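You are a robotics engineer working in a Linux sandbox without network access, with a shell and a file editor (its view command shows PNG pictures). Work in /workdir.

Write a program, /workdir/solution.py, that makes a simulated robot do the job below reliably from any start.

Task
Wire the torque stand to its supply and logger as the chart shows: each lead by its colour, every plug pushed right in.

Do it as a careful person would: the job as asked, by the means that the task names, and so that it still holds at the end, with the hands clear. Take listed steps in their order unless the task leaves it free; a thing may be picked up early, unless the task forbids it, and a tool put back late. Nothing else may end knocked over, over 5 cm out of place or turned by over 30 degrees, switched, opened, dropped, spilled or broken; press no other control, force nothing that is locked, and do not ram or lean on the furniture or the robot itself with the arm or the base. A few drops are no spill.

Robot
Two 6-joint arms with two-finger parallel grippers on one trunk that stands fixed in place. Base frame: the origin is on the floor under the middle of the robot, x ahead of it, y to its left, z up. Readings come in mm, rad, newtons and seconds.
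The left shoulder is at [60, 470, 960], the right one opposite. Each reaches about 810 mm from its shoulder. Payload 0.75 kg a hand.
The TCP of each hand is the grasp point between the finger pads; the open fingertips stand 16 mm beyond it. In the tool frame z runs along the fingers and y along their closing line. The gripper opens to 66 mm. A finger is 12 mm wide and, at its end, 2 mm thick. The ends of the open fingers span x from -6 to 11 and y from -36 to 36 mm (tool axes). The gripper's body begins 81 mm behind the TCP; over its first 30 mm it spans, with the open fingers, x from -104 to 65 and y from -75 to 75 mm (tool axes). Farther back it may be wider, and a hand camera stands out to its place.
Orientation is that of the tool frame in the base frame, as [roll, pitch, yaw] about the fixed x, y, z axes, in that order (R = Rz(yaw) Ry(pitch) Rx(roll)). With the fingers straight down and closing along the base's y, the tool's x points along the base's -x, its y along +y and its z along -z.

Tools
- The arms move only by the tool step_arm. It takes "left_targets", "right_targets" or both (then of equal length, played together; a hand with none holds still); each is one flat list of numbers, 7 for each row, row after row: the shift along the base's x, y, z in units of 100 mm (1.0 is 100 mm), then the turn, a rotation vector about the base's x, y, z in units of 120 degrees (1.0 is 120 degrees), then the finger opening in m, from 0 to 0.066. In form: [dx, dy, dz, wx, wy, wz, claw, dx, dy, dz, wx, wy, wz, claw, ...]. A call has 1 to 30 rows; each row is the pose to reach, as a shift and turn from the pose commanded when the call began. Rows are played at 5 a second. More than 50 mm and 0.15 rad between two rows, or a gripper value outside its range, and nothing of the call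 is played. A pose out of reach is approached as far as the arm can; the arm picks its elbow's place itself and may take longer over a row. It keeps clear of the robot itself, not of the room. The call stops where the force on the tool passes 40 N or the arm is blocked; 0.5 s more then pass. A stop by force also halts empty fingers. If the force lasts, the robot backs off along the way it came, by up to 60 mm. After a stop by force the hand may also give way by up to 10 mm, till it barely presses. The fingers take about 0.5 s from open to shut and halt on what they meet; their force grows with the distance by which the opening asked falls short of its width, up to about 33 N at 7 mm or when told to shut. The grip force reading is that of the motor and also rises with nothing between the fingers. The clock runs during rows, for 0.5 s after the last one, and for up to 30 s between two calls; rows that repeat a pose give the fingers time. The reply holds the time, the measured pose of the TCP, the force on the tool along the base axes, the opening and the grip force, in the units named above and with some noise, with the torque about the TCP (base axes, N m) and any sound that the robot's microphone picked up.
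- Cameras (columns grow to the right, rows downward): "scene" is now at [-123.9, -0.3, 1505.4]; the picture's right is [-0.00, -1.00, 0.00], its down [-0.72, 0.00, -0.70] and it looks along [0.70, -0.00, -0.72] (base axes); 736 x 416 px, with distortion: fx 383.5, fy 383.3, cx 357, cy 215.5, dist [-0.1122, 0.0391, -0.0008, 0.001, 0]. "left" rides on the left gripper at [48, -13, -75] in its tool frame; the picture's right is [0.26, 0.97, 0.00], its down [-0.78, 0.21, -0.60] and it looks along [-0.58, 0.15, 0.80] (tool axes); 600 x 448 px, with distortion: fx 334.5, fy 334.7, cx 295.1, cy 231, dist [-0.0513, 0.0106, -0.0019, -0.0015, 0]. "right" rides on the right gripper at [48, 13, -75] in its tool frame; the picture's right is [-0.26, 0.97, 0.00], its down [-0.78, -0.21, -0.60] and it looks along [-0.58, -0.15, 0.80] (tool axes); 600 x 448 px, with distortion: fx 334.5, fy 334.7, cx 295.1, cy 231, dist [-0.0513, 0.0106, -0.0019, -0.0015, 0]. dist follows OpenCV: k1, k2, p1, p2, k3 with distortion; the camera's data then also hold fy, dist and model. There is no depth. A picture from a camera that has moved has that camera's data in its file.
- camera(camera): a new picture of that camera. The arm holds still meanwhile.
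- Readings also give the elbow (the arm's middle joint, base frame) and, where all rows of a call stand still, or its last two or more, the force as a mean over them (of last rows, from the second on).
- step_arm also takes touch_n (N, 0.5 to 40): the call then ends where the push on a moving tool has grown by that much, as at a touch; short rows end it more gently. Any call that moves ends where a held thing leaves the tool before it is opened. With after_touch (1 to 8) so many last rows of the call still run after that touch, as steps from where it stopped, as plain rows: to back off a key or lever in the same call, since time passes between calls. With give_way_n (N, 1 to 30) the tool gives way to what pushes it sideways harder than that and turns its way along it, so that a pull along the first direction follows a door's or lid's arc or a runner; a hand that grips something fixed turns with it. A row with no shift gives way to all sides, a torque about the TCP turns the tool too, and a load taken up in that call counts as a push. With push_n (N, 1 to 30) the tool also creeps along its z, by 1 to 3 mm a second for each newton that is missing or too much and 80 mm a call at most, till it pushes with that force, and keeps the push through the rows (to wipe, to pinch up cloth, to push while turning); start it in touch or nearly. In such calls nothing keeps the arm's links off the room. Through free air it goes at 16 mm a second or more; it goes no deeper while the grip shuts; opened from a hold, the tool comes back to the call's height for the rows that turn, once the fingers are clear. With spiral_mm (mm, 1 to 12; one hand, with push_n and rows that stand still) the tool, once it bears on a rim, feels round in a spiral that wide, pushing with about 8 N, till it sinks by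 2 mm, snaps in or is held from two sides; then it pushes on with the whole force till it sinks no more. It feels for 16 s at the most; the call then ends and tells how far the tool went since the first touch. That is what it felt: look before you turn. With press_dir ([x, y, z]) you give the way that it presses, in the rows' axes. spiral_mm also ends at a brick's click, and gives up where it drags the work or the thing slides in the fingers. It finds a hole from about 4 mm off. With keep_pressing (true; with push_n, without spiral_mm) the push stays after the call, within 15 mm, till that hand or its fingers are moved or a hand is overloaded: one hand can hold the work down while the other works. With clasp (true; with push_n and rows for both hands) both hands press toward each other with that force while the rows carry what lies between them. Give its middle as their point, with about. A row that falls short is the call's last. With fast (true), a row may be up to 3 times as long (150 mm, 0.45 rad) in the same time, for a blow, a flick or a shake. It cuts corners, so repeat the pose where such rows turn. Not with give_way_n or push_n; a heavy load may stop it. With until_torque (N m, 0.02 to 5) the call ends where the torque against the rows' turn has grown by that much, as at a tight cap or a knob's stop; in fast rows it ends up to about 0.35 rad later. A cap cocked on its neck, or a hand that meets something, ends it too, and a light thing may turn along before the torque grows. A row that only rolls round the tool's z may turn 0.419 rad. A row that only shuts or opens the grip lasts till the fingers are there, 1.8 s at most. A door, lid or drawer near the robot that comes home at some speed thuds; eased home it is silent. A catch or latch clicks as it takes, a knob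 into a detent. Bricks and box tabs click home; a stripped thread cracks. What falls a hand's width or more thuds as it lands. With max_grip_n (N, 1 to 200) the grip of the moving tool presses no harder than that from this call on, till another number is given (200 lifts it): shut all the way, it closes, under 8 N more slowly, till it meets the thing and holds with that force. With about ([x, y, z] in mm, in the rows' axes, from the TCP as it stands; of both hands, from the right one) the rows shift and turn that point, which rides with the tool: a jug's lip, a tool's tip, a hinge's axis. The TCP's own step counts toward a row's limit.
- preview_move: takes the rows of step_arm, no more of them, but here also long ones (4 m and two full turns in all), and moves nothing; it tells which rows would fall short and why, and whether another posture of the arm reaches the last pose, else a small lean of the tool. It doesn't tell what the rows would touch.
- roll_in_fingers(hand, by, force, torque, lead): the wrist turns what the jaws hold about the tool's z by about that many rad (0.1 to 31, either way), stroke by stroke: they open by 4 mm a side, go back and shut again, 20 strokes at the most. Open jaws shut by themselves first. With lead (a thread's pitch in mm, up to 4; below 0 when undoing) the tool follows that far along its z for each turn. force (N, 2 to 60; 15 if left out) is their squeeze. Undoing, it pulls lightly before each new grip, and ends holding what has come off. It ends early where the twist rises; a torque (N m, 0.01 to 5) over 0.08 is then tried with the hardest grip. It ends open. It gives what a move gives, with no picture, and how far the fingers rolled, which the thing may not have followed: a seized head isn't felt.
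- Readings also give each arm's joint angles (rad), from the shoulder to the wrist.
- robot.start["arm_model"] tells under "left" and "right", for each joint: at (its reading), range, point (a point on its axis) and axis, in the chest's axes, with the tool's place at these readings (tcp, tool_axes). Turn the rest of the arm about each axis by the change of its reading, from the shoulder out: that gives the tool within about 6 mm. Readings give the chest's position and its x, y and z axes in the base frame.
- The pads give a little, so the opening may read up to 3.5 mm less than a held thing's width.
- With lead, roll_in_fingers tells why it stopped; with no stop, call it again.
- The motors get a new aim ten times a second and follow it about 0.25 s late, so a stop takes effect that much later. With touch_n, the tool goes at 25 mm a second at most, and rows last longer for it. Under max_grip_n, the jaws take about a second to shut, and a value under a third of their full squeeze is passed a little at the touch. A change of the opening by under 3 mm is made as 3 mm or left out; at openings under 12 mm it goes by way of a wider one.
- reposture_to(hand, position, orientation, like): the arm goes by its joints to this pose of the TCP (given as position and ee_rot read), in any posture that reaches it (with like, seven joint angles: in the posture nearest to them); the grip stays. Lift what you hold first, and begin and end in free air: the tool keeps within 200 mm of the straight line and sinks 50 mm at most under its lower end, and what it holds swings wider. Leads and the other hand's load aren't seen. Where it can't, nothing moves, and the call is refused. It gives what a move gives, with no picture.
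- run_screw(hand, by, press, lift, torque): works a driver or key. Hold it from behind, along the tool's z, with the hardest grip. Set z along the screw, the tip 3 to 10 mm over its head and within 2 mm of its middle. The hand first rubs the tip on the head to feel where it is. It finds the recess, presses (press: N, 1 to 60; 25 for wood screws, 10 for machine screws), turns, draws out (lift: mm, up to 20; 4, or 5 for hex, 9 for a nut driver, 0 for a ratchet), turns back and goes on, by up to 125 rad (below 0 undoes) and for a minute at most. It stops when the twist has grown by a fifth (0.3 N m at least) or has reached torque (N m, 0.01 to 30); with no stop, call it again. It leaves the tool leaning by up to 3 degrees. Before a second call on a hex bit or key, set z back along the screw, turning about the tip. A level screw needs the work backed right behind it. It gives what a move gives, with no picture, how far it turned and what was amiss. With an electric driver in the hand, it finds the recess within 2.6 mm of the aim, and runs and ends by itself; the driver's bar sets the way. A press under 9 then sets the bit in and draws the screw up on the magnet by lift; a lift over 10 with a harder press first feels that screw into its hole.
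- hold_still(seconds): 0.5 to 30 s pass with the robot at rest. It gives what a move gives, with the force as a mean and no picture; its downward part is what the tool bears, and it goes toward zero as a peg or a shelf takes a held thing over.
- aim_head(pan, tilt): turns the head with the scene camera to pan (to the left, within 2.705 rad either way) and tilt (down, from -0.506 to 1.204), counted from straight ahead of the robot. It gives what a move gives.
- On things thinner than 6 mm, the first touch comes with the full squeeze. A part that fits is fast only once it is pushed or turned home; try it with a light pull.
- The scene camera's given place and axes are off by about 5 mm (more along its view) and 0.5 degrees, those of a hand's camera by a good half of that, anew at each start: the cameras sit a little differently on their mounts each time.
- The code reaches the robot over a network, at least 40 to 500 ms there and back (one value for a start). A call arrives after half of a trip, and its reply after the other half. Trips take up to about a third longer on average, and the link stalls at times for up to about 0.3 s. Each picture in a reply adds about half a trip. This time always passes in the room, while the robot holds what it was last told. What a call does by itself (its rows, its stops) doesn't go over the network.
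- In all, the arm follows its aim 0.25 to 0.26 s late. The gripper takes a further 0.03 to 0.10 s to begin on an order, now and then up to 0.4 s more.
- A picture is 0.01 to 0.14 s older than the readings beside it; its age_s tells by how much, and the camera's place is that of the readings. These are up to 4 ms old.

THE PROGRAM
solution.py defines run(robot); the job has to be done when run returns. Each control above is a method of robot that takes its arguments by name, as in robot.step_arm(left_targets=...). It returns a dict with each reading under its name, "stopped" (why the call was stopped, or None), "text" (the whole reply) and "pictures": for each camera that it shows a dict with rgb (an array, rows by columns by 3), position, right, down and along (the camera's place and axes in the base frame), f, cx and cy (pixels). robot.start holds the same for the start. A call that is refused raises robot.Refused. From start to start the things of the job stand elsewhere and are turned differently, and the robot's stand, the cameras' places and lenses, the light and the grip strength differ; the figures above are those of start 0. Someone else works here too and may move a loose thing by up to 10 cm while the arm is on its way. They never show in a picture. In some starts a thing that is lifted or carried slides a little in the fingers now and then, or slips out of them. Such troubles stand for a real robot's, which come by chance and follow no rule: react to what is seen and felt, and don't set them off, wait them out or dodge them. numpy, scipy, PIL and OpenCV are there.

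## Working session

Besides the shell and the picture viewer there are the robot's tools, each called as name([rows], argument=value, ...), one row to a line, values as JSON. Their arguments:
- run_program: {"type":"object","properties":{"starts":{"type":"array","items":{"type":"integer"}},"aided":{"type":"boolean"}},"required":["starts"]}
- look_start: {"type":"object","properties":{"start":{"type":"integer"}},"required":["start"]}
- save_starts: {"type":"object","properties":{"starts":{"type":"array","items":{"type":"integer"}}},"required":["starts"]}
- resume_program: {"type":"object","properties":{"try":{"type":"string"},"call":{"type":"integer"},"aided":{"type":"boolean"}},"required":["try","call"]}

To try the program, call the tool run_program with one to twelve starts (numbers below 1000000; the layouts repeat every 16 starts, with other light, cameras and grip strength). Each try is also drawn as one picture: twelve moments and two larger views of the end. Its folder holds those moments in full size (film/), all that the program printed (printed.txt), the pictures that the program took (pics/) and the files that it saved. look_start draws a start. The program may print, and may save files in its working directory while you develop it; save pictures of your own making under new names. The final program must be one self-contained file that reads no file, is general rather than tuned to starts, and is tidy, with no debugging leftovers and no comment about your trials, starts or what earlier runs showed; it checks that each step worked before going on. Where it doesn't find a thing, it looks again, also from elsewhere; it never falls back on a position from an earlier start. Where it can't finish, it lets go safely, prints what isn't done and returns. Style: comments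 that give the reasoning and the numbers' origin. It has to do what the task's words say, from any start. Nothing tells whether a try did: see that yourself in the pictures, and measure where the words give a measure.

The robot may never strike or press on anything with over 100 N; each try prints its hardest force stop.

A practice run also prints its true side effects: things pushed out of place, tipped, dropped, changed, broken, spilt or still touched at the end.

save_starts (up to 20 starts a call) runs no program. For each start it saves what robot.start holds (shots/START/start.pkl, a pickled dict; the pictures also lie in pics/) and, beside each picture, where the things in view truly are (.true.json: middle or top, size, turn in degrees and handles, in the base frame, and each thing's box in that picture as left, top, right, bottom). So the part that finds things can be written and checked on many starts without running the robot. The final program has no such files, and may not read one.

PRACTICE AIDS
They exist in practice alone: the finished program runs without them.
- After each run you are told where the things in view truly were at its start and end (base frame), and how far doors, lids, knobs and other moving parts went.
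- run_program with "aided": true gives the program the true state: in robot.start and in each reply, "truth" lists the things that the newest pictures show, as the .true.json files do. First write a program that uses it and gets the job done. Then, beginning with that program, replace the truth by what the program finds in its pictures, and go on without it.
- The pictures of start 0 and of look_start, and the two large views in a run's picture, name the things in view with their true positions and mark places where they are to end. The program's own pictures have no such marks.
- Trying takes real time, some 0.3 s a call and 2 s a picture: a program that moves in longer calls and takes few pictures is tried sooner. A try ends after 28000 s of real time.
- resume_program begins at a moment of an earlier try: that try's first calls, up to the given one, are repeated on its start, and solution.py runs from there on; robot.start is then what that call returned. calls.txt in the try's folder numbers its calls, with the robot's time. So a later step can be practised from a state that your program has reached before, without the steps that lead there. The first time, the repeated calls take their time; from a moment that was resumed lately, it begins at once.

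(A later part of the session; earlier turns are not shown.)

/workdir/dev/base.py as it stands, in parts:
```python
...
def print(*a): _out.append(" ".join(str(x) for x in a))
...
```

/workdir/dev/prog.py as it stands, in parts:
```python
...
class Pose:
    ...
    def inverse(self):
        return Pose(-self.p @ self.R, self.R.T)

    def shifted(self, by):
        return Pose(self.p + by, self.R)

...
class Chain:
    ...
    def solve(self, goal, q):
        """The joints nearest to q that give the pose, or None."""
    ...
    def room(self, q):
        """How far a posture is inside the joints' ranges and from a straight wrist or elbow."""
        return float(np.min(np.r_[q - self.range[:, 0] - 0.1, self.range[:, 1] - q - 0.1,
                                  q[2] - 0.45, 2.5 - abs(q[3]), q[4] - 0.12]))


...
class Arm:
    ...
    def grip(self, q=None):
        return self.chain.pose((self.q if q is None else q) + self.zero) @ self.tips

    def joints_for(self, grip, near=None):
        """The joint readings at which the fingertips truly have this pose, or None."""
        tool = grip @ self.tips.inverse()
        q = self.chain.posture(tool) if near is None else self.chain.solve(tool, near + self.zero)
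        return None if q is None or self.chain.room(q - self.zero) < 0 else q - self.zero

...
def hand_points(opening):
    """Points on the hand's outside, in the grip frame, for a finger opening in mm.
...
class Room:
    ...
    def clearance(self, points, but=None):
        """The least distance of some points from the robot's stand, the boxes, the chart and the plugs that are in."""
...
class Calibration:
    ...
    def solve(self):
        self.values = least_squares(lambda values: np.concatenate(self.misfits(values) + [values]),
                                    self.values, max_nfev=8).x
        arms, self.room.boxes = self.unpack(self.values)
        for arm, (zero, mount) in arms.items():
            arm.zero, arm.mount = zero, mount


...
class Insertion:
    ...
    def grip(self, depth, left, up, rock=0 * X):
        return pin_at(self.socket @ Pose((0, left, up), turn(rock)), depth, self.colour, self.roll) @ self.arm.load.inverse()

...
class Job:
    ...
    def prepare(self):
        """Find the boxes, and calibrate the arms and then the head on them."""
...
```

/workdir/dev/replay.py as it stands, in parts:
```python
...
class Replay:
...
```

```bash
cd /workdir; cat src/70_plugs* src/40_boxes*
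```

```text
# ---------------------------------------------------------------- seeing plugs

# A plug's frame lies in the middle of its body's front face, with x along the pin. The body is an
# octagon, and a cone leads from it to the cord. The sizes were fitted to close pictures.
BODY_WIDTH, BODY_LENGTH, PLUG_LENGTH = 13.0, 27.0, 39.5
CONE_RADII = (4.4, 2.8)
CORD_RADIUS = 2.0
PINS = {"red": (10.0, 2.0), "blue": (10.0, 2.0),              # length and radius
        "black": (14.0, 1.3), "yellow": (14.0, 1.3), "white": (14.0, 1.3)}


def prism(sides, *rings):
    """The corners of a body of rings (x, radius) round the x axis, with a flat side down."""
    angles = (np.arange(sides) + 0.5) * 2 * np.pi / sides
    return np.array([(x, radius * np.sin(a), radius * np.cos(a)) for x, radius in rings for a in angles])


def plug_pieces(colour):
    """Body, cone, pin and the first stretch of cord."""
    corner, (length, radius) = BODY_WIDTH / 2 / np.cos(np.pi / 8), PINS[colour]
    thinner = 0.3 * (colour == "black")         # as it looks against the mat
    return [prism(8, (0, corner), (-BODY_LENGTH, corner - thinner)),
            prism(24, (-BODY_LENGTH, CONE_RADII[0] - thinner), (-PLUG_LENGTH, CONE_RADII[1] - thinner)),
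            prism(16, (0, radius), (length - 1, radius), (length, radius - 1)),
            prism(12, (-PLUG_LENGTH, CORD_RADIUS + 0.2), (-PLUG_LENGTH - 12, CORD_RADIUS + 1))]


def finger_pieces(opening):
    """The last 36 mm of the left and the right finger in the grip frame, as fitted to their outlines."""
    finger = np.array([(-5, 0, 0), (5, 0, 0), (-5, 1.64, 0), (5, 1.64, 0),
                       (-17, 3.27, -36), (-17, 3.67, -36), (12.4, 3.67, -36), (12.4, 17.1, -36)])
    return [(finger + Y * opening / 2) * [1, side, 1] for side in (1, -1)]


def ramp(value, low, high):
    return np.clip((value - low) / (high - low), 0, 1)


def greenness(rgb):
    """How much a colour looks like the bench's mat, from 0 to 1."""
    r, g, b = np.moveaxis(rgb + 4, -1, 0)
    return ramp(g / r, 1.15, 1.35) * ramp(g / b, 1.03, 1.15)


def likeness(rgb, colour, mat):
    """How much each pixel looks like a plug of this colour, from 0 to 1; `mat` is the mat's brightness."""
    r, g, b = np.moveaxis(rgb + 6, -1, 0)
    top, least = np.maximum(np.maximum(r, g), b), np.minimum(np.minimum(r, g), b)
    if colour == "red":
        return ramp(r / np.maximum(g, b), 1.3, 2.0)
    if colour == "blue":
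        return ramp(b / r, 1.4, 2.0) * ramp(b / g, 1.05, 1.35)
    if colour == "yellow":
        return ramp(g / b, 1.6, 2.3) * ramp(r / g, 0.8, 1.0) * ramp(g / r, 0.5, 0.65)
    if colour == "white":
        return ramp(least / top, 0.6, 0.75) * ramp(top / mat, 0.6, 0.9)
    return (1 - greenness(rgb)) * ramp(least / top, 0.45, 0.6) * (1 - ramp(top / mat, 0.6, 0.9))


def mat_brightness(view):
    green = view.rgb[::4, ::4][greenness(view.rgb[::4, ::4]) > 0.9]
    return float(np.percentile(green[:, 1], 65)) if len(green) > 50 else 110.0


def inside(pixels, corners, margin):
    """Which pixels lie within `margin` of the convex hull of some corners."""
    hull = cv2.convexHull(np.float32(corners))
    return np.array([cv2.pointPolygonTest(hull, (float(x), float(y)), True) > -margin for x, y in pixels], bool)


def outline(view, pieces, used, covers=(), gap=2.0):
    """Points along the joint outline of convex pieces.

    Gives each point as weights of all the pieces' corners, and its outward normal in the picture.
    `covers` are further pieces that may hide the outline.
    """
    corners = [view.project(piece) for piece in list(pieces) + list(covers)]
    first = np.cumsum([0] + [len(piece) for piece in pieces])
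    weights, normals = [], []
    for k in used:
        a = cv2.convexHull(np.float32(corners[k]), returnPoints=False).ravel()
        b = np.roll(a, -1)
        edges = corners[k][b] - corners[k][a]
        lengths = np.linalg.norm(edges, axis=1) + 1e-9
        ends = np.cumsum(lengths)
        along = np.arange(gap / 2, ends[-1], gap)
        edge = np.searchsorted(ends, along)
        part = 1 - (ends[edge] - along) / lengths[edge]
        pixels = corners[k][a[edge]] + part[:, None] * edges[edge]
        free = np.ones(len(along), bool)
        for m, other in enumerate(corners):
            if m != k:
                free &= ~inside(pixels, other, 2.0)
        weight = np.zeros((len(along), first[-1]))
        weight[np.arange(len(along)), first[k] + a[edge]] = 1 - part
        weight[np.arange(len(along)), first[k] + b[edge]] = part
        normal = edges[edge, ::-1] * [1, -1] / lengths[edge, None]
        normal *= np.sign(((pixels - corners[k].mean(0)) * normal).sum(1))[:, None]
        weights.append(weight[free])
        normals.append(normal[free])
    return np.vstack(weights), np.vstack(normals)


def find_edges(view, pixels, normals, reach, belongs):
    """Where along each normal a thing ends, to a fraction of a pixel; nan where no such edge shows.

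    `belongs` tells of colours how much they look like the thing.
    """
    if not len(pixels):
        return np.zeros(0)
    steps = np.arange(-reach - 3, reach + 3.01, 0.5)
    profile = view.sample(pixels[:, None] + steps[:, None] * normals[:, None])
    windows = np.lib.stride_tricks.sliding_window_view(np.nan_to_num(profile), 13, axis=1)
    own, beyond = windows[..., :3].mean(-1), windows[..., -3:].mean(-1)
    # The best place is where the thing's colour ends and the colour changes fastest.
    drop = belongs(own) - belongs(beyond)
    change = np.linalg.norm(windows[..., 4] - windows[..., 8], axis=-1)
    best = (ramp(drop, 0.2, 0.6) * change * (1 - 0.3 * (steps[6:-6] / reach) ** 2)).argmax(1)
    pick = np.arange(len(pixels)), best
    contrast = own[pick] - beyond[pick]
    # A blurred edge mixes two colours: summing the thing's share over the window tells where it lies.
    share = np.einsum("ncs,nc->ns", windows[pick] - beyond[pick][..., None], contrast)
    share /= (contrast ** 2).sum(1)[:, None] + 1e-6
    offset = (share[:, 2:-2].sum(1) - 4.5) / 2
    good = ((drop[pick] > 0.35) & (np.linalg.norm(contrast, axis=1) > 14) & (np.abs(offset) < 1)
            & np.isfinite(profile).all((1, 2)))
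    return np.where(good, steps[6:-6][best] + offset, np.nan)


Fit = namedtuple("Fit", "pose share")


def fit_outline(view, pieces, used, belongs, pose, spread, covers, reaches, keep_range):
    """Refine a pose until the pieces' outline lies on the picture's edges.

    `spread` is how far the pose may be off, as three shifts and three turns in its own axes. The outline
    tells the distance only by its size, and dark things look thin; `keep_range` leaves the distance as it is.
    Gives the pose and the share of the outline that was found there.
    """
    corners, spread, values = np.vstack(pieces), np.array(spread, float), np.zeros(6)
    middle = pieces[0].mean(0)
    ray = middle - pose.inverse()(view.pose.p)
    farther = np.r_[ray, np.cross(middle, ray)] / norm(ray) * spread
    prior = np.eye(6) + keep_range * np.outer(farther, farther) / 0.1 ** 2
    for reach in reaches:
        now = pose @ nudge(values * spread)
        weights, normals = outline(view, [now(piece) for piece in pieces], used, covers)
        points = weights @ corners
        pixels = view.project(now(points))
        found = find_edges(view, pixels, normals, reach, belongs)
        ok = np.isfinite(found)
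        if ok.sum() < 12:
            return Fit(pose, 0.0)
        edges = pixels[ok] + found[ok, None] * normals[ok]

        def misses(values):
            return ((view.project((pose @ nudge(values * spread))(points[ok])) - edges) * normals[ok]).sum(1)

        for _ in range(6):
            miss = misses(values)
            J = np.array([(misses(values + step) - miss) / 1e-3 for step in np.eye(6) * 1e-3]).T
            # Neighbouring points err alike, so each counts as if it were a pixel off; far ones count less.
            weight = 1 / (1 + (miss / (0.25 * reach)) ** 2)
            values = values - np.linalg.solve((J.T * weight) @ J + prior, (J.T * weight) @ miss + prior @ values)
    share = np.sum(np.abs(misses(values)) < 0.8) / len(pixels)
    return Fit(pose @ nudge(values * spread), float(share))


def fingers_in(view):
    return [view.arm.grip(view.q)(piece) for piece in finger_pieces(view.width)]


def fit_plug(view, colour, pose, spread, held=False, reaches=(8, 4, 2, 1.5), keep_range=False):
    mat = mat_brightness(view)

    def plastic(rgb):
        return likeness(rgb, colour, mat)

    # Of a held plug, only the finger on the camera's side hides a part.
    covers = fingers_in(view)
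    if held:
        covers = [covers[int(view.arm.mount.p[1] < 0)]]
    # The pin mirrors its surroundings, so only body and cone are fitted.
    return fit_outline(view, plug_pieces(colour), (0, 1), plastic, pose, spread, covers, reaches, keep_range)


# What speaks for a plug at a place, as (x, y, weight) in its frame: its colour on body, cone and cord,
# and none of it beside and ahead. Seen at a slant the body looks wider, hence the room round it.
PLUG_PATTERN = np.array(
    [(x, y, 1 / 12) for x in (-3, -10, -17, -24) for y in (-4, 0, 4)] + [(x, 0, 0.1) for x in (-33, -40, -48)]
    + [(x, side * y, -0.09) for x, y in ((-3, 12), (-13, 12), (-24, 12), (-38, 8), (-48, 8)) for side in (1, -1)]
    + [(x, y, -0.1) for x, y in ((10, 5), (10, -5), (14, 0), (21, 0), (27, 0))])

# How each colour differs from the mat in the head's pictures, in units of the mat's green.
FAR_COLOURS = {"red": (1.6, -0.6, -0.35), "blue": (0.0, 0.05, 1.4), "yellow": (2.2, 1.35, -0.15), "white": (1.9, 1.45, 1.7)}

Sighting = namedtuple("Sighting", "pose score")


def against_mat(view):
    """The mat's colour round each pixel, and how the pixel differs from that in units of its green; nan off the mat."""
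    green = np.float32(greenness(view.rgb) > 0.9)
    cover = cv2.GaussianBlur(green, (0, 0), 7)[..., None] + 1e-4
    mat = cv2.GaussianBlur(view.rgb * green[..., None], (0, 0), 7) / cover + 1
    return mat, np.where(cover > 0.15, (view.rgb - mat) / mat[..., 1:2], np.nan)


def far_likeness(view, colour):
    """The share of a plug's colour in each pixel, and of a pin's glint. From the head both mix with the mat."""
    mat, change = against_mat(view)
    shares, agreements = {}, {}
    for which, difference in FAR_COLOURS.items():
        wanted = np.minimum(difference, np.maximum(235 - mat, 20) / mat[..., 1:2])      # bright things saturate
        size = np.linalg.norm(wanted, axis=2)
        shares[which] = (change * wanted).sum(2) / size ** 2
        agreements[which] = shares[which] * size / (np.linalg.norm(change, axis=2) + 1e-3)
    best = np.max(list(agreements.values()), 0)
    if colour == "black":
        # A thin cord or a shadow is dark too, but keeps some of the mat's green.
        lost = 1 - (view.rgb[..., 1] - view.rgb[..., 0]) / np.maximum(mat[..., 1] - mat[..., 0], 1)
        share = (ramp(lost, 0.35, 0.9) * ramp(-change[..., 1], 0.1, 0.3) * (1 - ramp(change[..., 0], 0.15, 0.35))
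                 * (1 - ramp(agreements["blue"], 0.0, 0.3)))
    else:
        share = np.clip(shares[colour], 0, 1.1) * ramp(best, 0.8, 0.93) * (agreements[colour] == best)
    glint = ramp(np.minimum(change[..., 0], change[..., 2] + 0.1), 0.05, 0.5)
    return np.float32(share), np.float32(glint)


def search_plugs(view, chance, places, height, glint=None):
    """The likeliest plugs at some places on a level plane, best first. `chance` is the picture's likeness."""
    places = np.c_[places, np.full(len(places), height)]
    likely = view.sample(view.project(places), chance) > 0.45
    places = places[likely][::1 + likely.sum() // 2500]
    if not len(places):
        return []

    def seen(image, spots, yaw, unknown):
        spots = np.c_[np.add(spots, [BODY_LENGTH / 2, 0]), np.zeros(len(spots))] @ turn(Z * yaw).T
        return np.nan_to_num(view.sample(view.project(places[:, None] + spots), image), nan=unknown)

    yaws = np.radians(np.arange(-180, 180, 6))
    scores = np.array([seen(chance, PLUG_PATTERN[:, :2], yaw, 0.4) @ PLUG_PATTERN[:, 2] for yaw in yaws])
    if glint is not None:
        scores += [0.4 * np.maximum(seen(glint, [(8, 0), (11, 0), (9, 7), (9, -7)], yaw, 0) @ [0.5, 0.5, -0.5, -0.5], 0)
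                   for yaw in yaws]
    score, yaw, found = scores.max(0), yaws[scores.argmax(0)], []
    while len(found) < 5 and score.max() > 0.3:
        i = score.argmax()
        found.append(Sighting(flat_pose(*places[i], yaw[i]) @ Pose((BODY_LENGTH / 2, 0, 0)), float(score[i])))
        score[block_distance(found[-1].pose.inverse()(places), (-40, 0, 0), (5, 0, 0)) < 12] = 0
    return found


# The mat from the bench's front edge to the panels, and what the boxes don't hide from the head at their sides.
STRIP = grid(np.arange(-BENCH_FRONT, 190, 2.0), np.arange(15 - BENCH_SIDE, BENCH_SIDE - 15, 2.0))
STRIP = STRIP[STRIP[:, 0] < np.maximum(-12, 1.2 * (np.abs(STRIP[:, 1]) - 372))]


def plugs_from_head(view, colour, room):
    """The plugs of a colour that lie on the mat."""
    chance, glint = far_likeness(view, colour)
    for name in CHART[colour]:
        if name in room.filled:
            corners = view.project(room.socket(name)(np.vstack(plug_pieces(colour))))
            cv2.fillConvexPoly(chance, np.int32(cv2.convexHull(np.float32(corners)) + 0.5), 0.0)
    places = room.row(np.c_[STRIP, np.zeros(len(STRIP))])
    if colour == "black":
        # The robot's base plate is as dark as this plug, and may hide the bench's edge.
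        eye = view.pose.p
        places = places[eye[0] + (places[:, 0] - eye[0]) * (eye[2] - PLATE_TOP) / (eye[2] - room.bench) > PLATE_FRONT]
    return search_plugs(view, chance, places[:, :2], room.bench + BODY_WIDTH / 2, glint if colour == "black" else None)


def near_likeness(view, colour):
    """A hand picture's likeness to a colour. What the fingers hide is unknown; they go on as a fan out of the picture."""
    chance = np.float32(likeness(view.rgb, colour, mat_brightness(view)))
    for piece in fingers_in(view):
        corners = view.project(piece)
        cv2.fillConvexPoly(chance, np.int32(cv2.convexHull(np.float32(
            np.vstack([corners, 4 * corners[4:] - 3 * corners[:4].mean(0)])))), np.nan)
    return chance


def fit_lying(view, colour, pose, error):
    """Fit a plug on the bench. Black merges with its own shadow, so its outline says nothing of its height."""
    return fit_plug(view, colour, pose, [error, error, 0.6 * error, 0.2, 0.01 if colour == "black" else 0.06, 0.035 * error],
                    reaches=(12, 8, 4, 2, 1.5)[error < 3:], keep_range=colour == "black")


def plug_from_hand(view, colour, near, radius, bench):
    """The pose of the plug nearest to a place, or None if there is none within some distance."""
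    places = grid(*[np.arange(-radius, radius + 1, 1.75)] * 2)
    places = places[np.linalg.norm(places, axis=1) <= radius] + near[:2]
    found = []
    for seen in search_plugs(view, near_likeness(view, colour), places, bench + BODY_WIDTH / 2)[:3]:
        fit = fit_lying(view, colour, seen.pose, 4)
        if seen.score > 0.55 and fit.share > 0.15 and seen.score + fit.share > 1.15:
            found.append(lying(fit.pose, view, bench))
    return min(found, key=lambda plug: norm(body_middle(plug)[:2] - near[:2]), default=None)


def body_middle(plug):
    return plug((-BODY_LENGTH / 2, 0, 0))


def lying(plug, view, bench):
    """A fitted plug, level and at the bench's distance; only one that is clearly higher lies on a cord."""
    middle, height = body_middle(plug), bench + BODY_WIDTH / 2
    if middle[2] < height + 1.8:
        middle = middle + (middle - view.pose.p) * (height - middle[2]) / (middle[2] - view.pose.p[2])
    return flat_pose(*middle, plug.yaw) @ Pose((BODY_LENGTH / 2, 0, 0))

# ---------------------------------------------------------------- finding the boxes


def panel_points(right_up):
    right_up = np.asarray(right_up, float).reshape(-1, 2)
    return np.c_[np.zeros(len(right_up)), -right_up[:, 0], right_up[:, 1] + SOCKET_HEIGHT]


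def box_pattern(box):
    """Points in a box's frame that look light (1) or dark (0) from the head: the panel and what borders it."""
    edge, top = box.half_width, box.height

    def patch(value, xs, ys, zs):
        grid = np.stack(np.meshgrid(xs, ys, zs), -1).reshape(-1, 3)
        return np.c_[grid, np.full(len(grid), value)]

    across = np.linspace(12 - edge, edge - 12, 9)
    parts = [patch(1, [0], across, [14, 25, 51]), patch(1, [0], [12 - edge, edge - 12], [20, 32, 42]),
             patch(0, [-3, -12], across, [0]), patch(0, [0], [-edge - 7, edge + 7], [10, 20, 30])]
    if box.name != "STAND":
        parts += [patch(0, [0], [22, 40, 58, 76], [93]), patch(1, [0], across[:4], [77])]
    parts.append(patch(box.name == "SUPPLY", [10, 25], across, [top]))
    return np.vstack(parts)


def grid(xs, ys):
    return np.stack(np.meshgrid(xs, ys), -1).reshape(-1, 2)


def find_row(view):
    """The pose of the row of boxes (that of the stand) from the head's picture, to about a centimetre, or None."""
    light = cv2.GaussianBlur(np.sqrt(view.rgb.min(2)), (0, 0), 0.8)
    patterns = [box_pattern(box) + [0, box.place, 0, 0] for box in BOXES]

    def match(pattern, places, yaw):
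        points = np.c_[places, np.full(len(places), BENCH_HEIGHT)][:, None] + pattern[:, :3] @ turn(Z * yaw).T
        seen = np.nan_to_num(view.sample(view.project(points), light))
        seen -= seen.mean(1, keepdims=True)
        wanted = pattern[:, 3] - pattern[:, 3].mean()
        return seen @ wanted / (norm(wanted) * np.sqrt((seen ** 2).sum(1) + len(wanted)))

    # First coarsely over all that the arms could reach, then finely round the best place.
    place, yaw = np.array([520.0, 0.0]), 0.0
    for places, yaws in ((grid(np.arange(-180, 181, 8), np.arange(-240, 241, 12)), np.arange(-0.4, 0.41, 0.025)),
                         (grid(np.arange(-12, 13, 1), np.arange(-16, 17, 1)), np.arange(-0.03, 0.031, 0.005))):
        score = np.array([np.mean([match(pattern, place + places, yaw + more) for pattern in patterns], 0)
                          for more in yaws])
        a, b = np.unravel_index(score.argmax(), score.shape)
        place, yaw = place + places[b], yaw + yaws[a]
    return flat_pose(*place, BENCH_HEIGHT, yaw) if score.max() > 0.6 else None


def dark_marks(view):
    """The centroids of small dark marks on a light, colourless ground: letters and sockets."""
    grey = view.rgb.mean(2)
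    disk = cv2.getStructuringElement(cv2.MORPH_ELLIPSE, (25, 25))
    ground = cv2.blur(cv2.morphologyEx(cv2.GaussianBlur(grey, (0, 0), 1), cv2.MORPH_CLOSE, disk), (5, 5))
    ink = np.clip((0.85 - grey / (ground + 1)) / 0.5, 0, 1)
    dark = grey < 0.6 * cv2.dilate(ground, np.ones((5, 5)))
    _, labels, stats, _ = cv2.connectedComponentsWithStats(dark.astype(np.uint8))
    marks = []
    for label, (x, y, w, h, area) in enumerate(stats):
        if not 8 <= area <= 1500 or max(w, h) > 70 or min(x, y, grey.shape[1] - x - w, grey.shape[0] - y - h) < 4:
            continue
        window = np.s_[y - 4:y + h + 4, x - 4:x + w + 4]
        own = (labels[window] == label).astype(np.uint8)
        near, wide = (cv2.dilate(own, np.ones((size, size))) > 0 for size in (3, 7))
        ring = view.rgb[window][wide & ~near & (labels[window] == 0)]
        if len(ring) < 5:
            continue
        around = np.median(ring, 0)
        if around.min() < 40 or around.min() < 0.7 * around.max():
            continue
        weight = ink[window] * near + 1e-9
        rows, columns = np.mgrid[window]
        marks.append((np.average(columns, weights=weight), np.average(rows, weights=weight)))
    return np.array(marks).reshape(-1, 2)


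def match_panel(view, marks, box, pose, reach):
    """Which of a panel's marks lie where in the picture, if the panel is within `reach` of `pose`; or None."""
    if len(marks) < 8:
        return None
    local = pose.inverse()
    eye, rays = local(view.pose.p), view.rays(marks) @ local.R.T
    flat = (eye - rays * (eye[0] / np.maximum(rays[:, :1], 1e-3)))[:, 1:] * [-1, 1] - [0, SOCKET_HEIGHT]
    tree = cKDTree(flat)
    # Every pairing of a seen mark with a known one votes for a shift, at several turns, sizes and shears.
    middle, best = box.marks.mean(0), (0,)
    for angle in np.arange(-0.1, 0.11, 0.02):
        for size in np.arange(0.88, 1.13, 0.02):
            for shear in (-0.07, 0.0, 0.07):
                known = middle + (box.marks - middle) @ (size * np.array([[1, angle], [shear - angle, 1]]))
                shifts = (flat[:, None] - known).reshape(-1, 2)
                shifts = shifts[np.abs(shifts).max(1) < reach]
                if len(shifts) > 6:
                    votes = np.maximum(0, 1 - ((shifts[:, None] - shifts) ** 2).sum(2) / 6).sum(1)
                    if votes.max() > best[0]:
                        best = (votes.max(), known + shifts[votes.argmax()])
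    if best[0] < 5.5:
        return None
    distance, index = tree.query(best[1])
    good, points, six = distance < 2, pose(panel_points(box.marks)), np.zeros(6)
    for gate in (3.0, 1.5, 0.7):
        six = robust_fit(lambda six: np.r_[
            (view.project(points[good], view.pose @ nudge(six)) - marks[index[good]]).ravel(),
            six / [50, 50, 50, 0.25, 0.25, 0.25]], six, gate / 2)
        distance, index = cKDTree(marks).query(view.project(points, view.pose @ nudge(six)))
        good = distance < gate
        if good.sum() < 8:
            return None
    return panel_points(box.marks)[good], marks[index[good]]
```

```bash
cd /workdir; ls runs | tail -12; cat runs/030_start57/printed.txt | head -40; cat runs/030_start57/out.txt | head -40; cat runs/030_start57/calls.txt; python3 dev/lg.py 030_start57 0 20 2>&1 | cut -c1-250; cat dev/ck.py; cat dev/lg.py
```

```text
028_start11
028_start15
028_start2
028_start5
029_start11
030_start48
030_start52
030_start54
030_start56
030_start57
030_start61
030_start62
no clear way for the left arm
not wired: SUPPLY OUT 1, SUPPLY OUT 2, SUPPLY MON, STAND MOTOR, STAND BRAKE, STAND TORQUE, STAND SPEED, LOGGER CH 1, LOGGER CH 2, LOGGER CH 3
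[16] PRINT no clear way for the left arm
[16] PRINT not wired: SUPPLY OUT 1, SUPPLY OUT 2, SUPPLY MON, STAND MOTOR, STAND BRAKE, STAND TORQUE, STAND SPEED, LOGGER CH 1, LOGGER CH 2, LOGGER CH 3
[16] real 95.75 cpu 21.93
1 2.4 s step_arm
2 3.3 s reposture_to
3 7.1 s step_arm
4 8.0 s reposture_to
5 9.2 s aim_head
6 9.3 s camera
7 18.5 s step_arm
8 18.6 s camera
9 26.0 s step_arm
10 26.1 s camera
11 35.3 s step_arm
12 39.0 s step_arm
13 39.1 s camera
14 47.3 s step_arm
15 52.5 s step_arm
16 52.6 s camera
Traceback (most recent call last):
  File "/workdir/dev/lg.py", line 6, in <module>
    h='right' if 'right_targets' in kw or kw.get('hand')=='right' else 'left'
                 ^^^^^^^^^^^^^^^^^^^^^
TypeError: argument of type 'NoneType' is not iterable
from off import *
import io,zlib,types
def restore(run,n,L):
    C=pickle.load(open(run+'/cks.pkl','rb')); k=max(k for k in C if k<=n); rob=Fake(L[0][2])
    class U(pickle.Unpickler):
        def persistent_load(s,key): return rob if key=='robot' else None if key=='none' else getattr(prog,key)
    return U(io.BytesIO(zlib.decompress(C[k]))).load(),rob,k
class Run:
    "a run with the job state of its checkpoints"
    def __init__(s,run):
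        s.run=run=run if run.startswith('runs') else 'runs/'+run; s.L=load(run); s.C=sorted(pickle.load(open(run+'/cks.pkl','rb')))
        s.cams=[i for i,e in enumerate(s.L) if e[0]=='camera']
    def at(s,i):
        "job, view of the last picture at or before call i"
        L=s.L; i=max(k for k in s.cams if k<=i); job,rob,k=restore(s.run,max(i,s.C[0]),L); h=L[i][1]['camera']
        if h=='scene': v=View(pic(L[i])); v.pose=v.pose@job.head_error; return job,v
        a=job.arms[h=='right']; j=max(k for k in range(i) if 'left_position' in L[k][2]); a.take_in(L[j][2]); rob.e=L[i]
        return job,a.look()
def gam(v,g=0.55):
    w=types.SimpleNamespace(**v.__dict__); w.rgb=255*(v.rgb/255)**g; return w
import pickle,numpy as np,sys
L=pickle.load(open('/workdir/runs/%s/log.pkl'%sys.argv[1],'rb'))
n=int(open('/workdir/runs/%s/calls.txt'%sys.argv[1]).read().split('\n')[-2].split()[0]); base=n-(len(L)-1)
for i in range(int(sys.argv[2]),int(sys.argv[3])+1):
    n,kw,r=L[i-base]
    h='right' if 'right_targets' in kw or kw.get('hand')=='right' else 'left'
    if h+'_position' in r: print(i,n[:4],len(kw.get(h+'_targets',[]))//7,r[h+'_position'],r[h+'_ft_force'],r[h+'_width'],np.round(r[h+'_joint angles'],2)[[0,1,3,4,5,6]],(r['stopped'] or '')[:70],'OOR'*('out of reach' in r['text']))
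```

```bash
cd /workdir; cat dev/build.py; ls dev runs/030_start57 runs/030_start57/pics; cat dev/sm.sh dev/show.sh dev/v.py dev/heads.py
```

```text
import sys, glob, re, pickle, base64
# build.py [dev files...] [run:call] -> solution.py;   lines ending in "#DEV" are dropped from the final file
parts=sorted(glob.glob('/workdir/src/*.py'))
txt=''.join(open(p).read() for p in parts).rstrip()+'\n'
open('/workdir/dev/prog.py','w').write(txt+'\ndef note(*a): pass\ndef checkpoint(*a): pass\n')
args=sys.argv[1:]; ck=''
if args==['final']: open('/workdir/solution.py','w').write(''.join(l for l in txt.splitlines(True) if not l.rstrip().endswith('#DEV')))
elif args:
    if ':' in args[-1]:
        run,n=args.pop().split(':'); C=pickle.load(open(f'/workdir/runs/{run}/cks.pkl','rb'))
        if int(n) not in C: sys.exit('checkpoints: %s'%sorted(C))
        ck='_CK=(%d,%r)\n'%(int(n),base64.b64encode(C[int(n)]))
    open('/workdir/solution.py','w').write(txt+'\n'+ck+''.join(open('/workdir/dev/'+f).read()+'\n' for f in [a for a in args if a!='dev']+['wrap.py']))
dev:
a.py
b1.py
b2.py
b3.py
b4.py
b5.py
base.py
build.py
cam.py
ck.py
e1.py
e2.py
e3.py
e4.py
e5.py
e6.py
e7.py
e8.py
ed.py
ev.py
f1.py
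g1.py
g2.py
h1.py
heads.py
id1.py
id2.py
id3.py
id4.py
id5.py
id6.py
id7.py
k1.py
k2.py
kin.py
lg.py
mont.py
off.py
plot.py
prog.py
replay.py
sc.py
show.sh
sil.py
slids.py
sm.sh
snaps.py
st.py
t1.py
t10.py
t11.py
t12.py
t13.py
t14.py
t15.py
t16.py
t17.py
t18.py
t19.py
t2.py
t20.py
t21.py
t22.py
t23.py
t24.py
t25.py
t26.py
t27.py
t28.py
t29.py
t3.py
t30.py
t4.py
t5.py
t6.py
t7.py
t8.py
t9.py
u1.py
u2.py
u3.py
u4.py
u5.py
u6.py
v.py
wrap.py
x1.py
x2.py
x3.py
x4.py
xc.py

runs/030_start57:
calls.txt
cks.pkl
film
film.png
log.pkl
out.txt
pics
printed.txt
solution.py

runs/030_start57/pics:
000_left.json
000_left.png
000_right.json
000_right.png
000_scene.json
000_scene.png
007_scene.json
007_scene.png
010_left.json
010_left.png
013_left.json
013_left.png
017_left.json
017_left.png
022_left.json
022_left.png
#!/bin/bash
# sm.sh RUNNUMBER [starts]: short story of each try
r=$1; shift; ds=$(ls -d /workdir/runs/${r}_start*); [ $# -gt 0 ] && ds=$(for s in $@; do echo /workdir/runs/${r}_start$s; done)
for d in $ds; do python3 - $d <<'P'
import sys,re
d=sys.argv[1]; o=d.split('/')[-1]+':'
for l in open(d+'/out.txt'):
    w=l.split()
    if len(w)<2: continue
    if w[1]=='==': o+='\n  '+w[0]+' '+' '.join(w[2:]).replace('[ ','[').replace(' 6.5]',']').replace('. ',' ').replace('.00','') if w[2]=='fetch' else ' %s^%s'%(w[0],w[3][:3]) if w[2]=='lay' else ' %s%s%s'%(w[0],w[2][:3],w[3][0].upper())
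    elif 'snap' in l: o+='+'
    elif w[1]=='MISS': o+='m'
    elif w[1]=='rest': o+='~'
    elif 'SLID' in l: o+='s'
    elif w[1]=='STOPPED' and 'as much as was asked' not in l: o+=' STOP'+w[0]
    elif w[1]=='PRINT': o+=' «'+' '.join(w[2:]).replace('; looking again','').replace('; the commanded pose is now the measured one','')+'»'
    elif w[1]=='Traceback': o+=' CRASH'
    elif w[1]=='seat' and float(w[-2])>2.8: o+=' gap'+w[0]+w[-2]
print(o)
P
done
#!/bin/bash
# show.sh RUN from to [grep -v pattern]
awk -v a=$2 -v b=$3 '{n=substr($1,2)+0; if(n>=a&&n<=b) print}' /workdir/runs/$1/out.txt | grep -v '^\[[0-9]*\]   ' | grep -v "${4:-landing}" | cut -c1-130
import sys,pickle,glob,cv2,numpy as np
# v.py run zoom cols x,y,w,h call call ... : the last picture at or before each call
run='/workdir/runs/'+sys.argv[1]; z=float(sys.argv[2]); cols=int(sys.argv[3]); x,y,w,h=map(int,sys.argv[4].split(','))
def index(run):
    L=pickle.load(open(run+'/log.pkl','rb')); n=int(open(run+'/calls.txt').read().split('\n')[-2].split()[0]); base=n-(len(L)-1)
    files=[f for f in sorted(glob.glob(run+'/pics/*.png'),key=lambda f:int(f.split('/')[-1].split('_')[0])) if not f.split('/')[-1].startswith('000_')]
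    cams=[i+base for i,e in enumerate(L) if i and e[2].get('pictures')]; return dict(zip(cams,files[-len(cams):]))
I=index(run); ims=[]
for a in sys.argv[5:]:
    if a.startswith('0') and '_' in a: I=index('/workdir/runs/'+a); continue
    ks=[k for k in I if int(a.split('-')[0])<=k<=int(a.split('-')[1])] if '-' in a else [max(k for k in I if k<=int(a))]
    for k in ks:
        im=cv2.imread(I[k]); im=im if 'scene' in I[k] else im[::-1,::-1]
        im=cv2.resize(im[y:y+h,x:x+w] if 'scene' not in I[k] else cv2.resize(im[120:340,130:620],(w,w*220//490)),None,fx=z,fy=z,interpolation=cv2.INTER_CUBIC if z>1 else cv2.INTER_AREA)
        o=np.zeros((round(h*z),round(w*z),3),np.uint8); im=im[:o.shape[0],:o.shape[1]]; o[:im.shape[0],:im.shape[1]]=im
        cv2.putText(o,str(k),(3,12),0,.45,(0,255,255),1); ims.append(o)
ims+=[ims[0]*0]*(-len(ims)%cols); cv2.imwrite('/workdir/tmp/a.png',np.vstack([np.hstack(ims[i:i+cols]) for i in range(0,len(ims),cols)]))
import sys; from ck import *
# heads.py cols run [run...] : the head's pictures, drawn as seen from above
cols=int(sys.argv[1]); ims=[]
for a in sys.argv[2:]:
    run,*rg=a.split(':'); R=Run(run); lo,hi=map(int,rg[0].split('-')) if rg else (0,9999)
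    for i in R.cams:
        if R.L[i][1]['camera']=='scene' and i>=R.C[0] and lo<=i<=hi:
            job,v=R.at(i); s=2.9; xs=np.arange(130,-250,-s); ys=np.arange(660,-660,-s)
            P=np.stack([*np.meshgrid(xs,ys,indexing='ij'),np.full((len(xs),len(ys)),5.)],-1)
            im=np.clip(np.nan_to_num(v.sample(v.project(job.room.row(P))))[...,::-1]*1.2,0,255).astype(np.uint8).copy()
            cv2.putText(im,f'{run[4:]} {i}',(3,14),0,.5,(0,255,255),1); ims.append(im)
sheet(ims,cols)
```

```bash
cd /workdir; cat dev/off.py dev/replay.py dev/wrap.py; python3 dev/lg.py 030_start57 1 16; python3 dev/v.py 030_start57 0.6 2 0,0,600,448 8 10 13 16
```

```text
import sys,os; sys.path.insert(0,'/workdir/dev')
from replay import *
import prog; from prog import *
np.set_printoptions(precision=2,suppress=True,linewidth=220)
class Fake:
    def __init__(s,st): s.start=st
    def camera(s,camera): return {'pictures':{camera:pic(s.e)}}
def session(run,ncal=11,fresh=False):
    "calibrates offline; returns arms, cal, L and a function giving the view of call i"
    L=load(run); rob=Fake(L[0][2]); A={h:Arm(rob,h) for h in ('left','right')}
    def view(i):
        h=L[i][1]['camera']
        if h=='scene': return View(pic(L[i]))
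        j=max(k for k in range(i) if 'left_position' in L[k][2]); A[h].take_in(L[j][2]); rob.e=L[i]; return A[h].look()
    cams=[i for i,e in enumerate(L) if e[0]=='camera']; f=run+'/cal.pkl'
    if os.path.exists(f) and not fresh:
        boxes,values=pickle.load(open(f,'rb')); cal=Calibration(list(A.values()),Pose(*boxes)); cal.values=values
        arms,cal.room.boxes=cal.unpack(values)
        for a,(z,m) in arms.items(): a.zero,a.mount=z,m
    else:
        cal=Calibration(list(A.values()),find_row(view(cams[0])))
        for h in A:
            g=0
            for i in cams:
                if L[i][1]['camera']==h and g<ncal and 'target' not in L[i][2]: g+=bool(cal.add(view(i),45 if g<2 else 20))
        pickle.dump(((cal.first_row.p,cal.first_row.R),cal.values),open(f,'wb'))
    return A,cal,L,view
def true_pose(t): return flat_pose(*t['centre'],np.radians(t['yaw']+(-90 if t['name'][:3] in ('red','blu') else 90)))
def crop(v,c,r,z,polys=(),dots=(),gain=1.):
    x,y=int(c[0])-r,int(c[1])-r; M=np.array([[z,0,-z*x+(z-1)/2],[0,z,-z*y+(z-1)/2]],float)
    im=cv2.warpAffine(np.clip(v.rgb[...,::-1]*gain,0,255).astype(np.uint8),M,(int(2*r*z),int(2*r*z)),flags=cv2.INTER_CUBIC)
    for p in polys: cv2.polylines(im,[np.int32((cv2.convexHull(np.float32(p))[:,0]@M[:,:2].T+M[:,2])*16)],True,(255,0,255),1,16,4)
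    for p in dots: cv2.circle(im,tuple(np.int32((M[:,:2]@p+M[:,2])*16)),16,(0,255,255),-1,16,4)
    return im[::-1,::-1].copy() if hasattr(v,'arm') else im
def sheet(ims,cols,f='/workdir/tmp/a.png'):
    ims=list(ims); ims+=[ims[0]*0]*(-len(ims)%cols); cv2.imwrite(f,np.vstack([np.hstack(ims[i:i+cols]) for i in range(0,len(ims),cols)]))
import sys,pickle,glob,numpy as np,cv2; sys.path.insert(0,'/workdir/dev')
class End(BaseException): pass
def load(run):
    run=run if run.startswith("/") else "/workdir/"+run
    L=pickle.load(open(run+'/log.pkl','rb'))
    files=[f for f in sorted(glob.glob(run+'/pics/*.png'),key=lambda f:int(f.split('/')[-1].split('_')[0])) if not f.split('/')[-1].startswith('000_')]
    cams=[e for e in L[1:] if e[2].get('pictures')]
    assert len(cams)==len(files),(len(cams),len(files))
    for e,f in zip(cams,files): e[2]['file']=f
    return L
def pic(e):
    (c,p),=e[2]['pictures'].items(); return {**p,'rgb':cv2.imread(e[2]['file'])[...,::-1].copy()}
class Replay:
    class Refused(Exception): pass
    def __init__(s,run,upto=10**9): s.L=load(run); s.start=s.L[0][2]; s.i=0; s.upto=min(upto,len(s.L)-1)
    def __getattr__(s,name):
        def f(**kw):
            if s.i>=s.upto: raise End()
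            s.i+=1; n,k,r=s.L[s.i]
            if n!=name or set(k)!=set(kw): print('DIVERGED at',s.i,n,name); raise End()
            if r.get('pictures'): r={**r,'pictures':{list(r['pictures'])[0]:pic(s.L[s.i])}}
            return r
        return f

import pickle as _pk, time as _tm, traceback as _tb, builtins as _bi, io as _io, base64 as _b64, zlib as _zl, copyreg as _cr
_out=[]; _log=[]; _base=[0]; _cks={}
def note(*a): _out.append('[%d] '%(len(_log)-1+_base[0])+" ".join(np.array2string(x,precision=2,suppress_small=True,max_line_width=200) if isinstance(x,np.ndarray) else '%.2f'%x if isinstance(x,(float,np.floating)) else str(x) for x in a))
class _Enough(BaseException): pass
def print(*a):
    note('PRINT',*a)
    if 'again' not in str(a): _bi.print(*a)
    elif sum('again' in l for l in _out)>=_MAXT: raise _Enough()
_MAXT=globals().get("_MAXT",9)
class _P(_pk.Pickler):
    def persistent_id(s,o):
        if isinstance(o,_Proxy): return 'robot'
        if isinstance(o,type) and globals().get(o.__name__) is o and o.__module__==Pose.__module__: return o.__name__
        if isinstance(o,np.ndarray) and o.size>100000: return 'none'
def checkpoint(job,tag=''):
    f=_io.BytesIO(); _P(f).dump(job); n=len(_log)-1+_base[0]; _cks[n]=_zl.compress(f.getvalue()); _log[-1][2]['ck']=tag
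def restore(robot,blob=None):
    class U(_pk.Unpickler):
        def persistent_load(s,k): return robot if k=='robot' else None if k=='none' else globals()[k]
    return U(_io.BytesIO(_zl.decompress(blob or _b64.b64decode(_CK[1])))).load()
class _Proxy:
    def __init__(s, robot): s._r=robot; s.start=robot.start; s.Refused=robot.Refused; _log.append(('start',None,robot.start)); s.last=robot.start
    def __getattr__(s, name):
        def f(**kw):
            if len(_log)>1200: raise _Enough()
            r=getattr(s._r,name)(**kw); s.last=r
            k=dict(r)
            if k.get('pictures'): k['pictures']={c:{**p,'rgb':None} for c,p in k['pictures'].items()}
            _log.append((name,kw,k))
            if r.get('stopped'): note('STOPPED',r['stopped'][:150])
            for l in r.get('text','').split('\n'):
                if any(w in l for w in ('sound','click','thud','heard','microphone','snap','out of reach')): note('TEXT',l[:200])
            return r
        return f
_run=run
def run(robot):
    t=_tm.time()
    if '_CK' in globals(): _base[0]=_CK[0]
    try: _run(_Proxy(robot))
    except _Enough: _bi.print('dev: stopped after troubles')
    except Exception: note(_tb.format_exc()); _bi.print(_tb.format_exc()[-600:])
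    finally:
        note('real',_tm.time()-t,'cpu',_tm.process_time())
        _pk.dump(_log,open('log.pkl','wb')); _pk.dump(_cks,open('cks.pkl','wb')); open('out.txt','w').write('\n'.join(_out)+'\n')
1 step 9 [250.1, 478.8, 1086.4] [2.8, -1.6, 2.3] 66.0 [-0.05 -0.57  2.    0.    1.69 -0.05]  
2 repo 0 [249.1, 479.7, 1081.4] [0.5, 0.6, 2.3] 66.0 [-0.05 -0.56  2.01 -0.    1.69 -0.05]  
3 step 16 [249.4, -478.5, 1092.2] [4.1, 0.7, 3.0] 66.0 [-0.07 -0.56  1.98  0.02  1.71 -0.06]  
4 repo 0 [248.9, -480.7, 1081.6] [0.0, -0.7, 3.1] 66.0 [-0.05 -0.56  2.01  0.    1.69 -0.06]  
5 aim_ 0 [249.2, 479.9, 1081.0] [0.7, -1.1, 3.5] 66.0 [-0.05 -0.56  2.01  0.    1.69 -0.05]  
7 step 24 [341.0, 387.7, 821.2] [0.2, -0.6, 0.6] 66.0 [ 0.44  0.    2.67 -1.74  0.23  2.13]  
9 step 28 [361.5, 62.1, 815.1] [-3.8, 7.6, 1.3] 66.0 [ 1.14  1.    0.9  -0.54  1.65  1.55]  
11 step 30 [374.4, 296.2, 870.1] [4.3, -0.8, -1.6] 66.0 [ 0.08  0.25  2.21  1.07  1.   -1.1 ]  
12 step 15 [419.0, 425.0, 804.5] [-3.1, -0.7, 1.5] 66.0 [-0.25  0.38  2.45  1.84  0.76 -2.25]  
14 step 30 [415.1, 451.2, 806.1] [2.5, -0.1, -4.4] 66.0 [-0.3   0.35  2.52  2.    0.74  0.74]  
15 step 23 [409.4, 470.6, 804.3] [2.7, 0.2, -2.8] 66.0 [-0.34  0.34  2.56  2.12  0.74  2.84]  
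```

View /workdir/tmp/a.png

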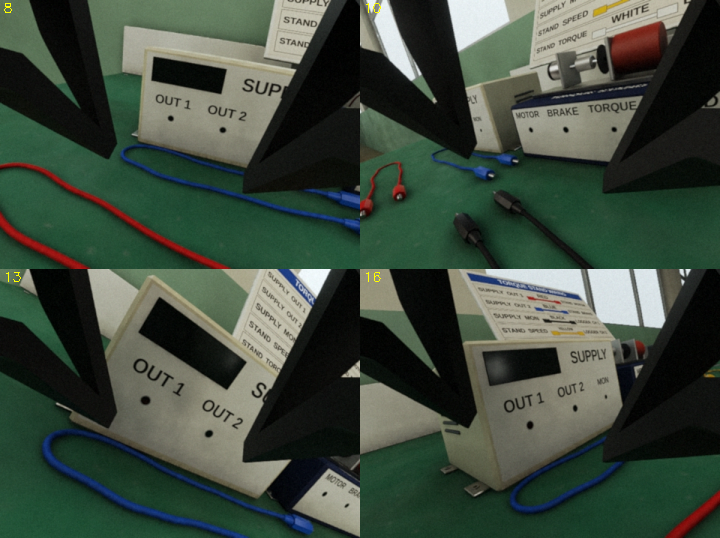

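```bash
cd /workdir; python3 dev/build.py; cat > dev/c1.py <<'E'
from off import *
r=Replay('runs/030_start57')
job=Job(r)
ot=prog.travel
def tr(arm,goal,room,margin=10.,floor=60.):
    print('travel',r.i,'clear now',room.clearance(arm.grip()(hand_points(66))),'low',arm.grip()(hand_points(66))[:,2].min()-room.bench,arm.q,arm.chain.room(arm.q),arm.chain.range[5],[arm.joints_for(arm.grip().shifted(u*Z),arm.q) is not None for u in (30,70,120,180)])
    return ot(arm,goal,room,margin,floor)
prog.travel=tr
try: job.prepare()
except (Trouble,End) as e: print(repr(e))
a=job.arms[0]
for u in (30,70,120,180): print(a.chain.solve(a.grip().shifted(u*Z)@a.tips.inverse(),a.q+a.zero)-a.zero)
print(a.chain.range)
E
PYTHONPATH=$PYTHONPATH:dev python3 dev/c1.py
```

```text
travel 6 clear now 99.57080089153574 low 325.32627249273423 [-0.05 -0.56  2.01 -0.    1.69 -0.05] 0.41115319041828424 [-3.05  3.05] [True, True, True, False]
travel 8 clear now 50.88270885919833 low 64.04583544491413 [ 0.44  0.    2.67 -1.74  0.23  2.14] 0.11082811374923873 [-3.05  3.05] [True, True, True, True]
travel 10 clear now 78.52169531383359 low 46.669478562970085 [ 1.14  1.    0.91 -0.54  1.65  1.55] 0.11688587004589154 [-3.05  3.05] [True, True, True, True]
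travel 13 clear now 35.54145695655035 low 33.8502125381375 [-0.25  0.38  2.45  1.84  0.76 -2.25] 0.5519883228542054 [-3.05  3.05] [True, True, True, True]
travel 16 clear now 36.34929812221758 low 33.04986949646798 [-0.33  0.34  2.56  2.12  0.73  2.84] 0.11477007230179223 [-3.05  3.05] [False, False, False, False]
travel 16 clear now 36.34929812221758 low 33.04986949646798 [-0.33  0.34  2.56  2.12  0.73  2.84] 0.11477007230179223 [-3.05  3.05] [False, False, False, False]
travel 16 clear now 36.34929812221758 low 33.04986949646798 [-0.33  0.34  2.56  2.12  0.73  2.84] 0.11477007230179223 [-3.05  3.05] [False, False, False, False]
travel 16 clear now 36.34929812221758 low 33.04986949646798 [-0.33  0.34  2.56  2.12  0.73  2.84] 0.11477007230179223 [-3.05  3.05] [False, False, False, False]
travel 16 clear now 36.34929812221758 low 33.04986949646798 [-0.33  0.34  2.56  2.12  0.73  2.84] 0.11477007230179223 [-3.05  3.05] [False, False, False, False]
travel 16 clear now 36.34929812221758 low 33.04986949646798 [-0.33  0.34  2.56  2.12  0.73  2.84] 0.11477007230179223 [-3.05  3.05] [False, False, False, False]
travel 16 clear now 36.34929812221758 low 33.04986949646798 [-0.33  0.34  2.56  2.12  0.73  2.84] 0.11477007230179223 [-3.05  3.05] [False, False, False, False]
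travel 16 clear now 36.34929812221758 low 33.04986949646798 [-0.33  0.34  2.56  2.12  0.73  2.84] 0.11477007230179223 [-3.05  3.05] [False, False, False, False]
travel 16 clear now 36.34929812221758 low 33.04986949646798 [-0.33  0.34  2.56  2.12  0.73  2.84] 0.11477007230179223 [-3.05  3.05] [False, False, False, False]
travel 16 clear now 36.34929812221758 low 33.04986949646798 [-0.33  0.34  2.56  2.12  0.73  2.84] 0.11477007230179223 [-3.05  3.05] [False, False, False, False]
travel 16 clear now 36.34929812221758 low 33.04986949646798 [-0.33  0.34  2.56  2.12  0.73  2.84] 0.11477007230179223 [-3.05  3.05] [False, False, False, False]
travel 16 clear now 36.34929812221758 low 33.04986949646798 [-0.33  0.34  2.56  2.12  0.73  2.84] 0.11477007230179223 [-3.05  3.05] [False, False, False, False]
travel 16 clear now 36.34929812221758 low 33.04986949646798 [-0.33  0.34  2.56  2.12  0.73  2.84] 0.11477007230179223 [-3.05  3.05] [False, False, False, False]
travel 16 clear now 36.34929812221758 low 33.04986949646798 [-0.33  0.34  2.56  2.12  0.73  2.84] 0.11477007230179223 [-3.05  3.05] [False, False, False, False]
travel 16 clear now 36.34929812221758 low 33.04986949646798 [-0.33  0.34  2.56  2.12  0.73  2.84] 0.11477007230179223 [-3.05  3.05] [False, False, False, False]
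travel 16 clear now 36.34929812221758 low 33.04986949646798 [-0.33  0.34  2.56  2.12  0.73  2.84] 0.11477007230179223 [-3.05  3.05] [False, False, False, False]
travel 16 clear now 36.34929812221758 low 33.04986949646798 [-0.33  0.34  2.56  2.12  0.73  2.84] 0.11477007230179223 [-3.05  3.05] [False, False, False, False]
Trouble('no clear way for the left arm')
[-0.33  0.2   2.57  1.98  0.68  3.02]
[-0.33  0.04  2.56  1.75  0.63  3.31]
[-0.33 -0.14  2.51  1.43  0.63  3.7 ]
[-0.33 -0.3   2.4   1.12  0.71  4.1 ]
[[-3.05  3.05]
 [-1.82  1.22]
 [ 0.03  3.11]
 [-3.05  3.05]
 [-1.83  2.2 ]
 [-3.05  3.05]]
```

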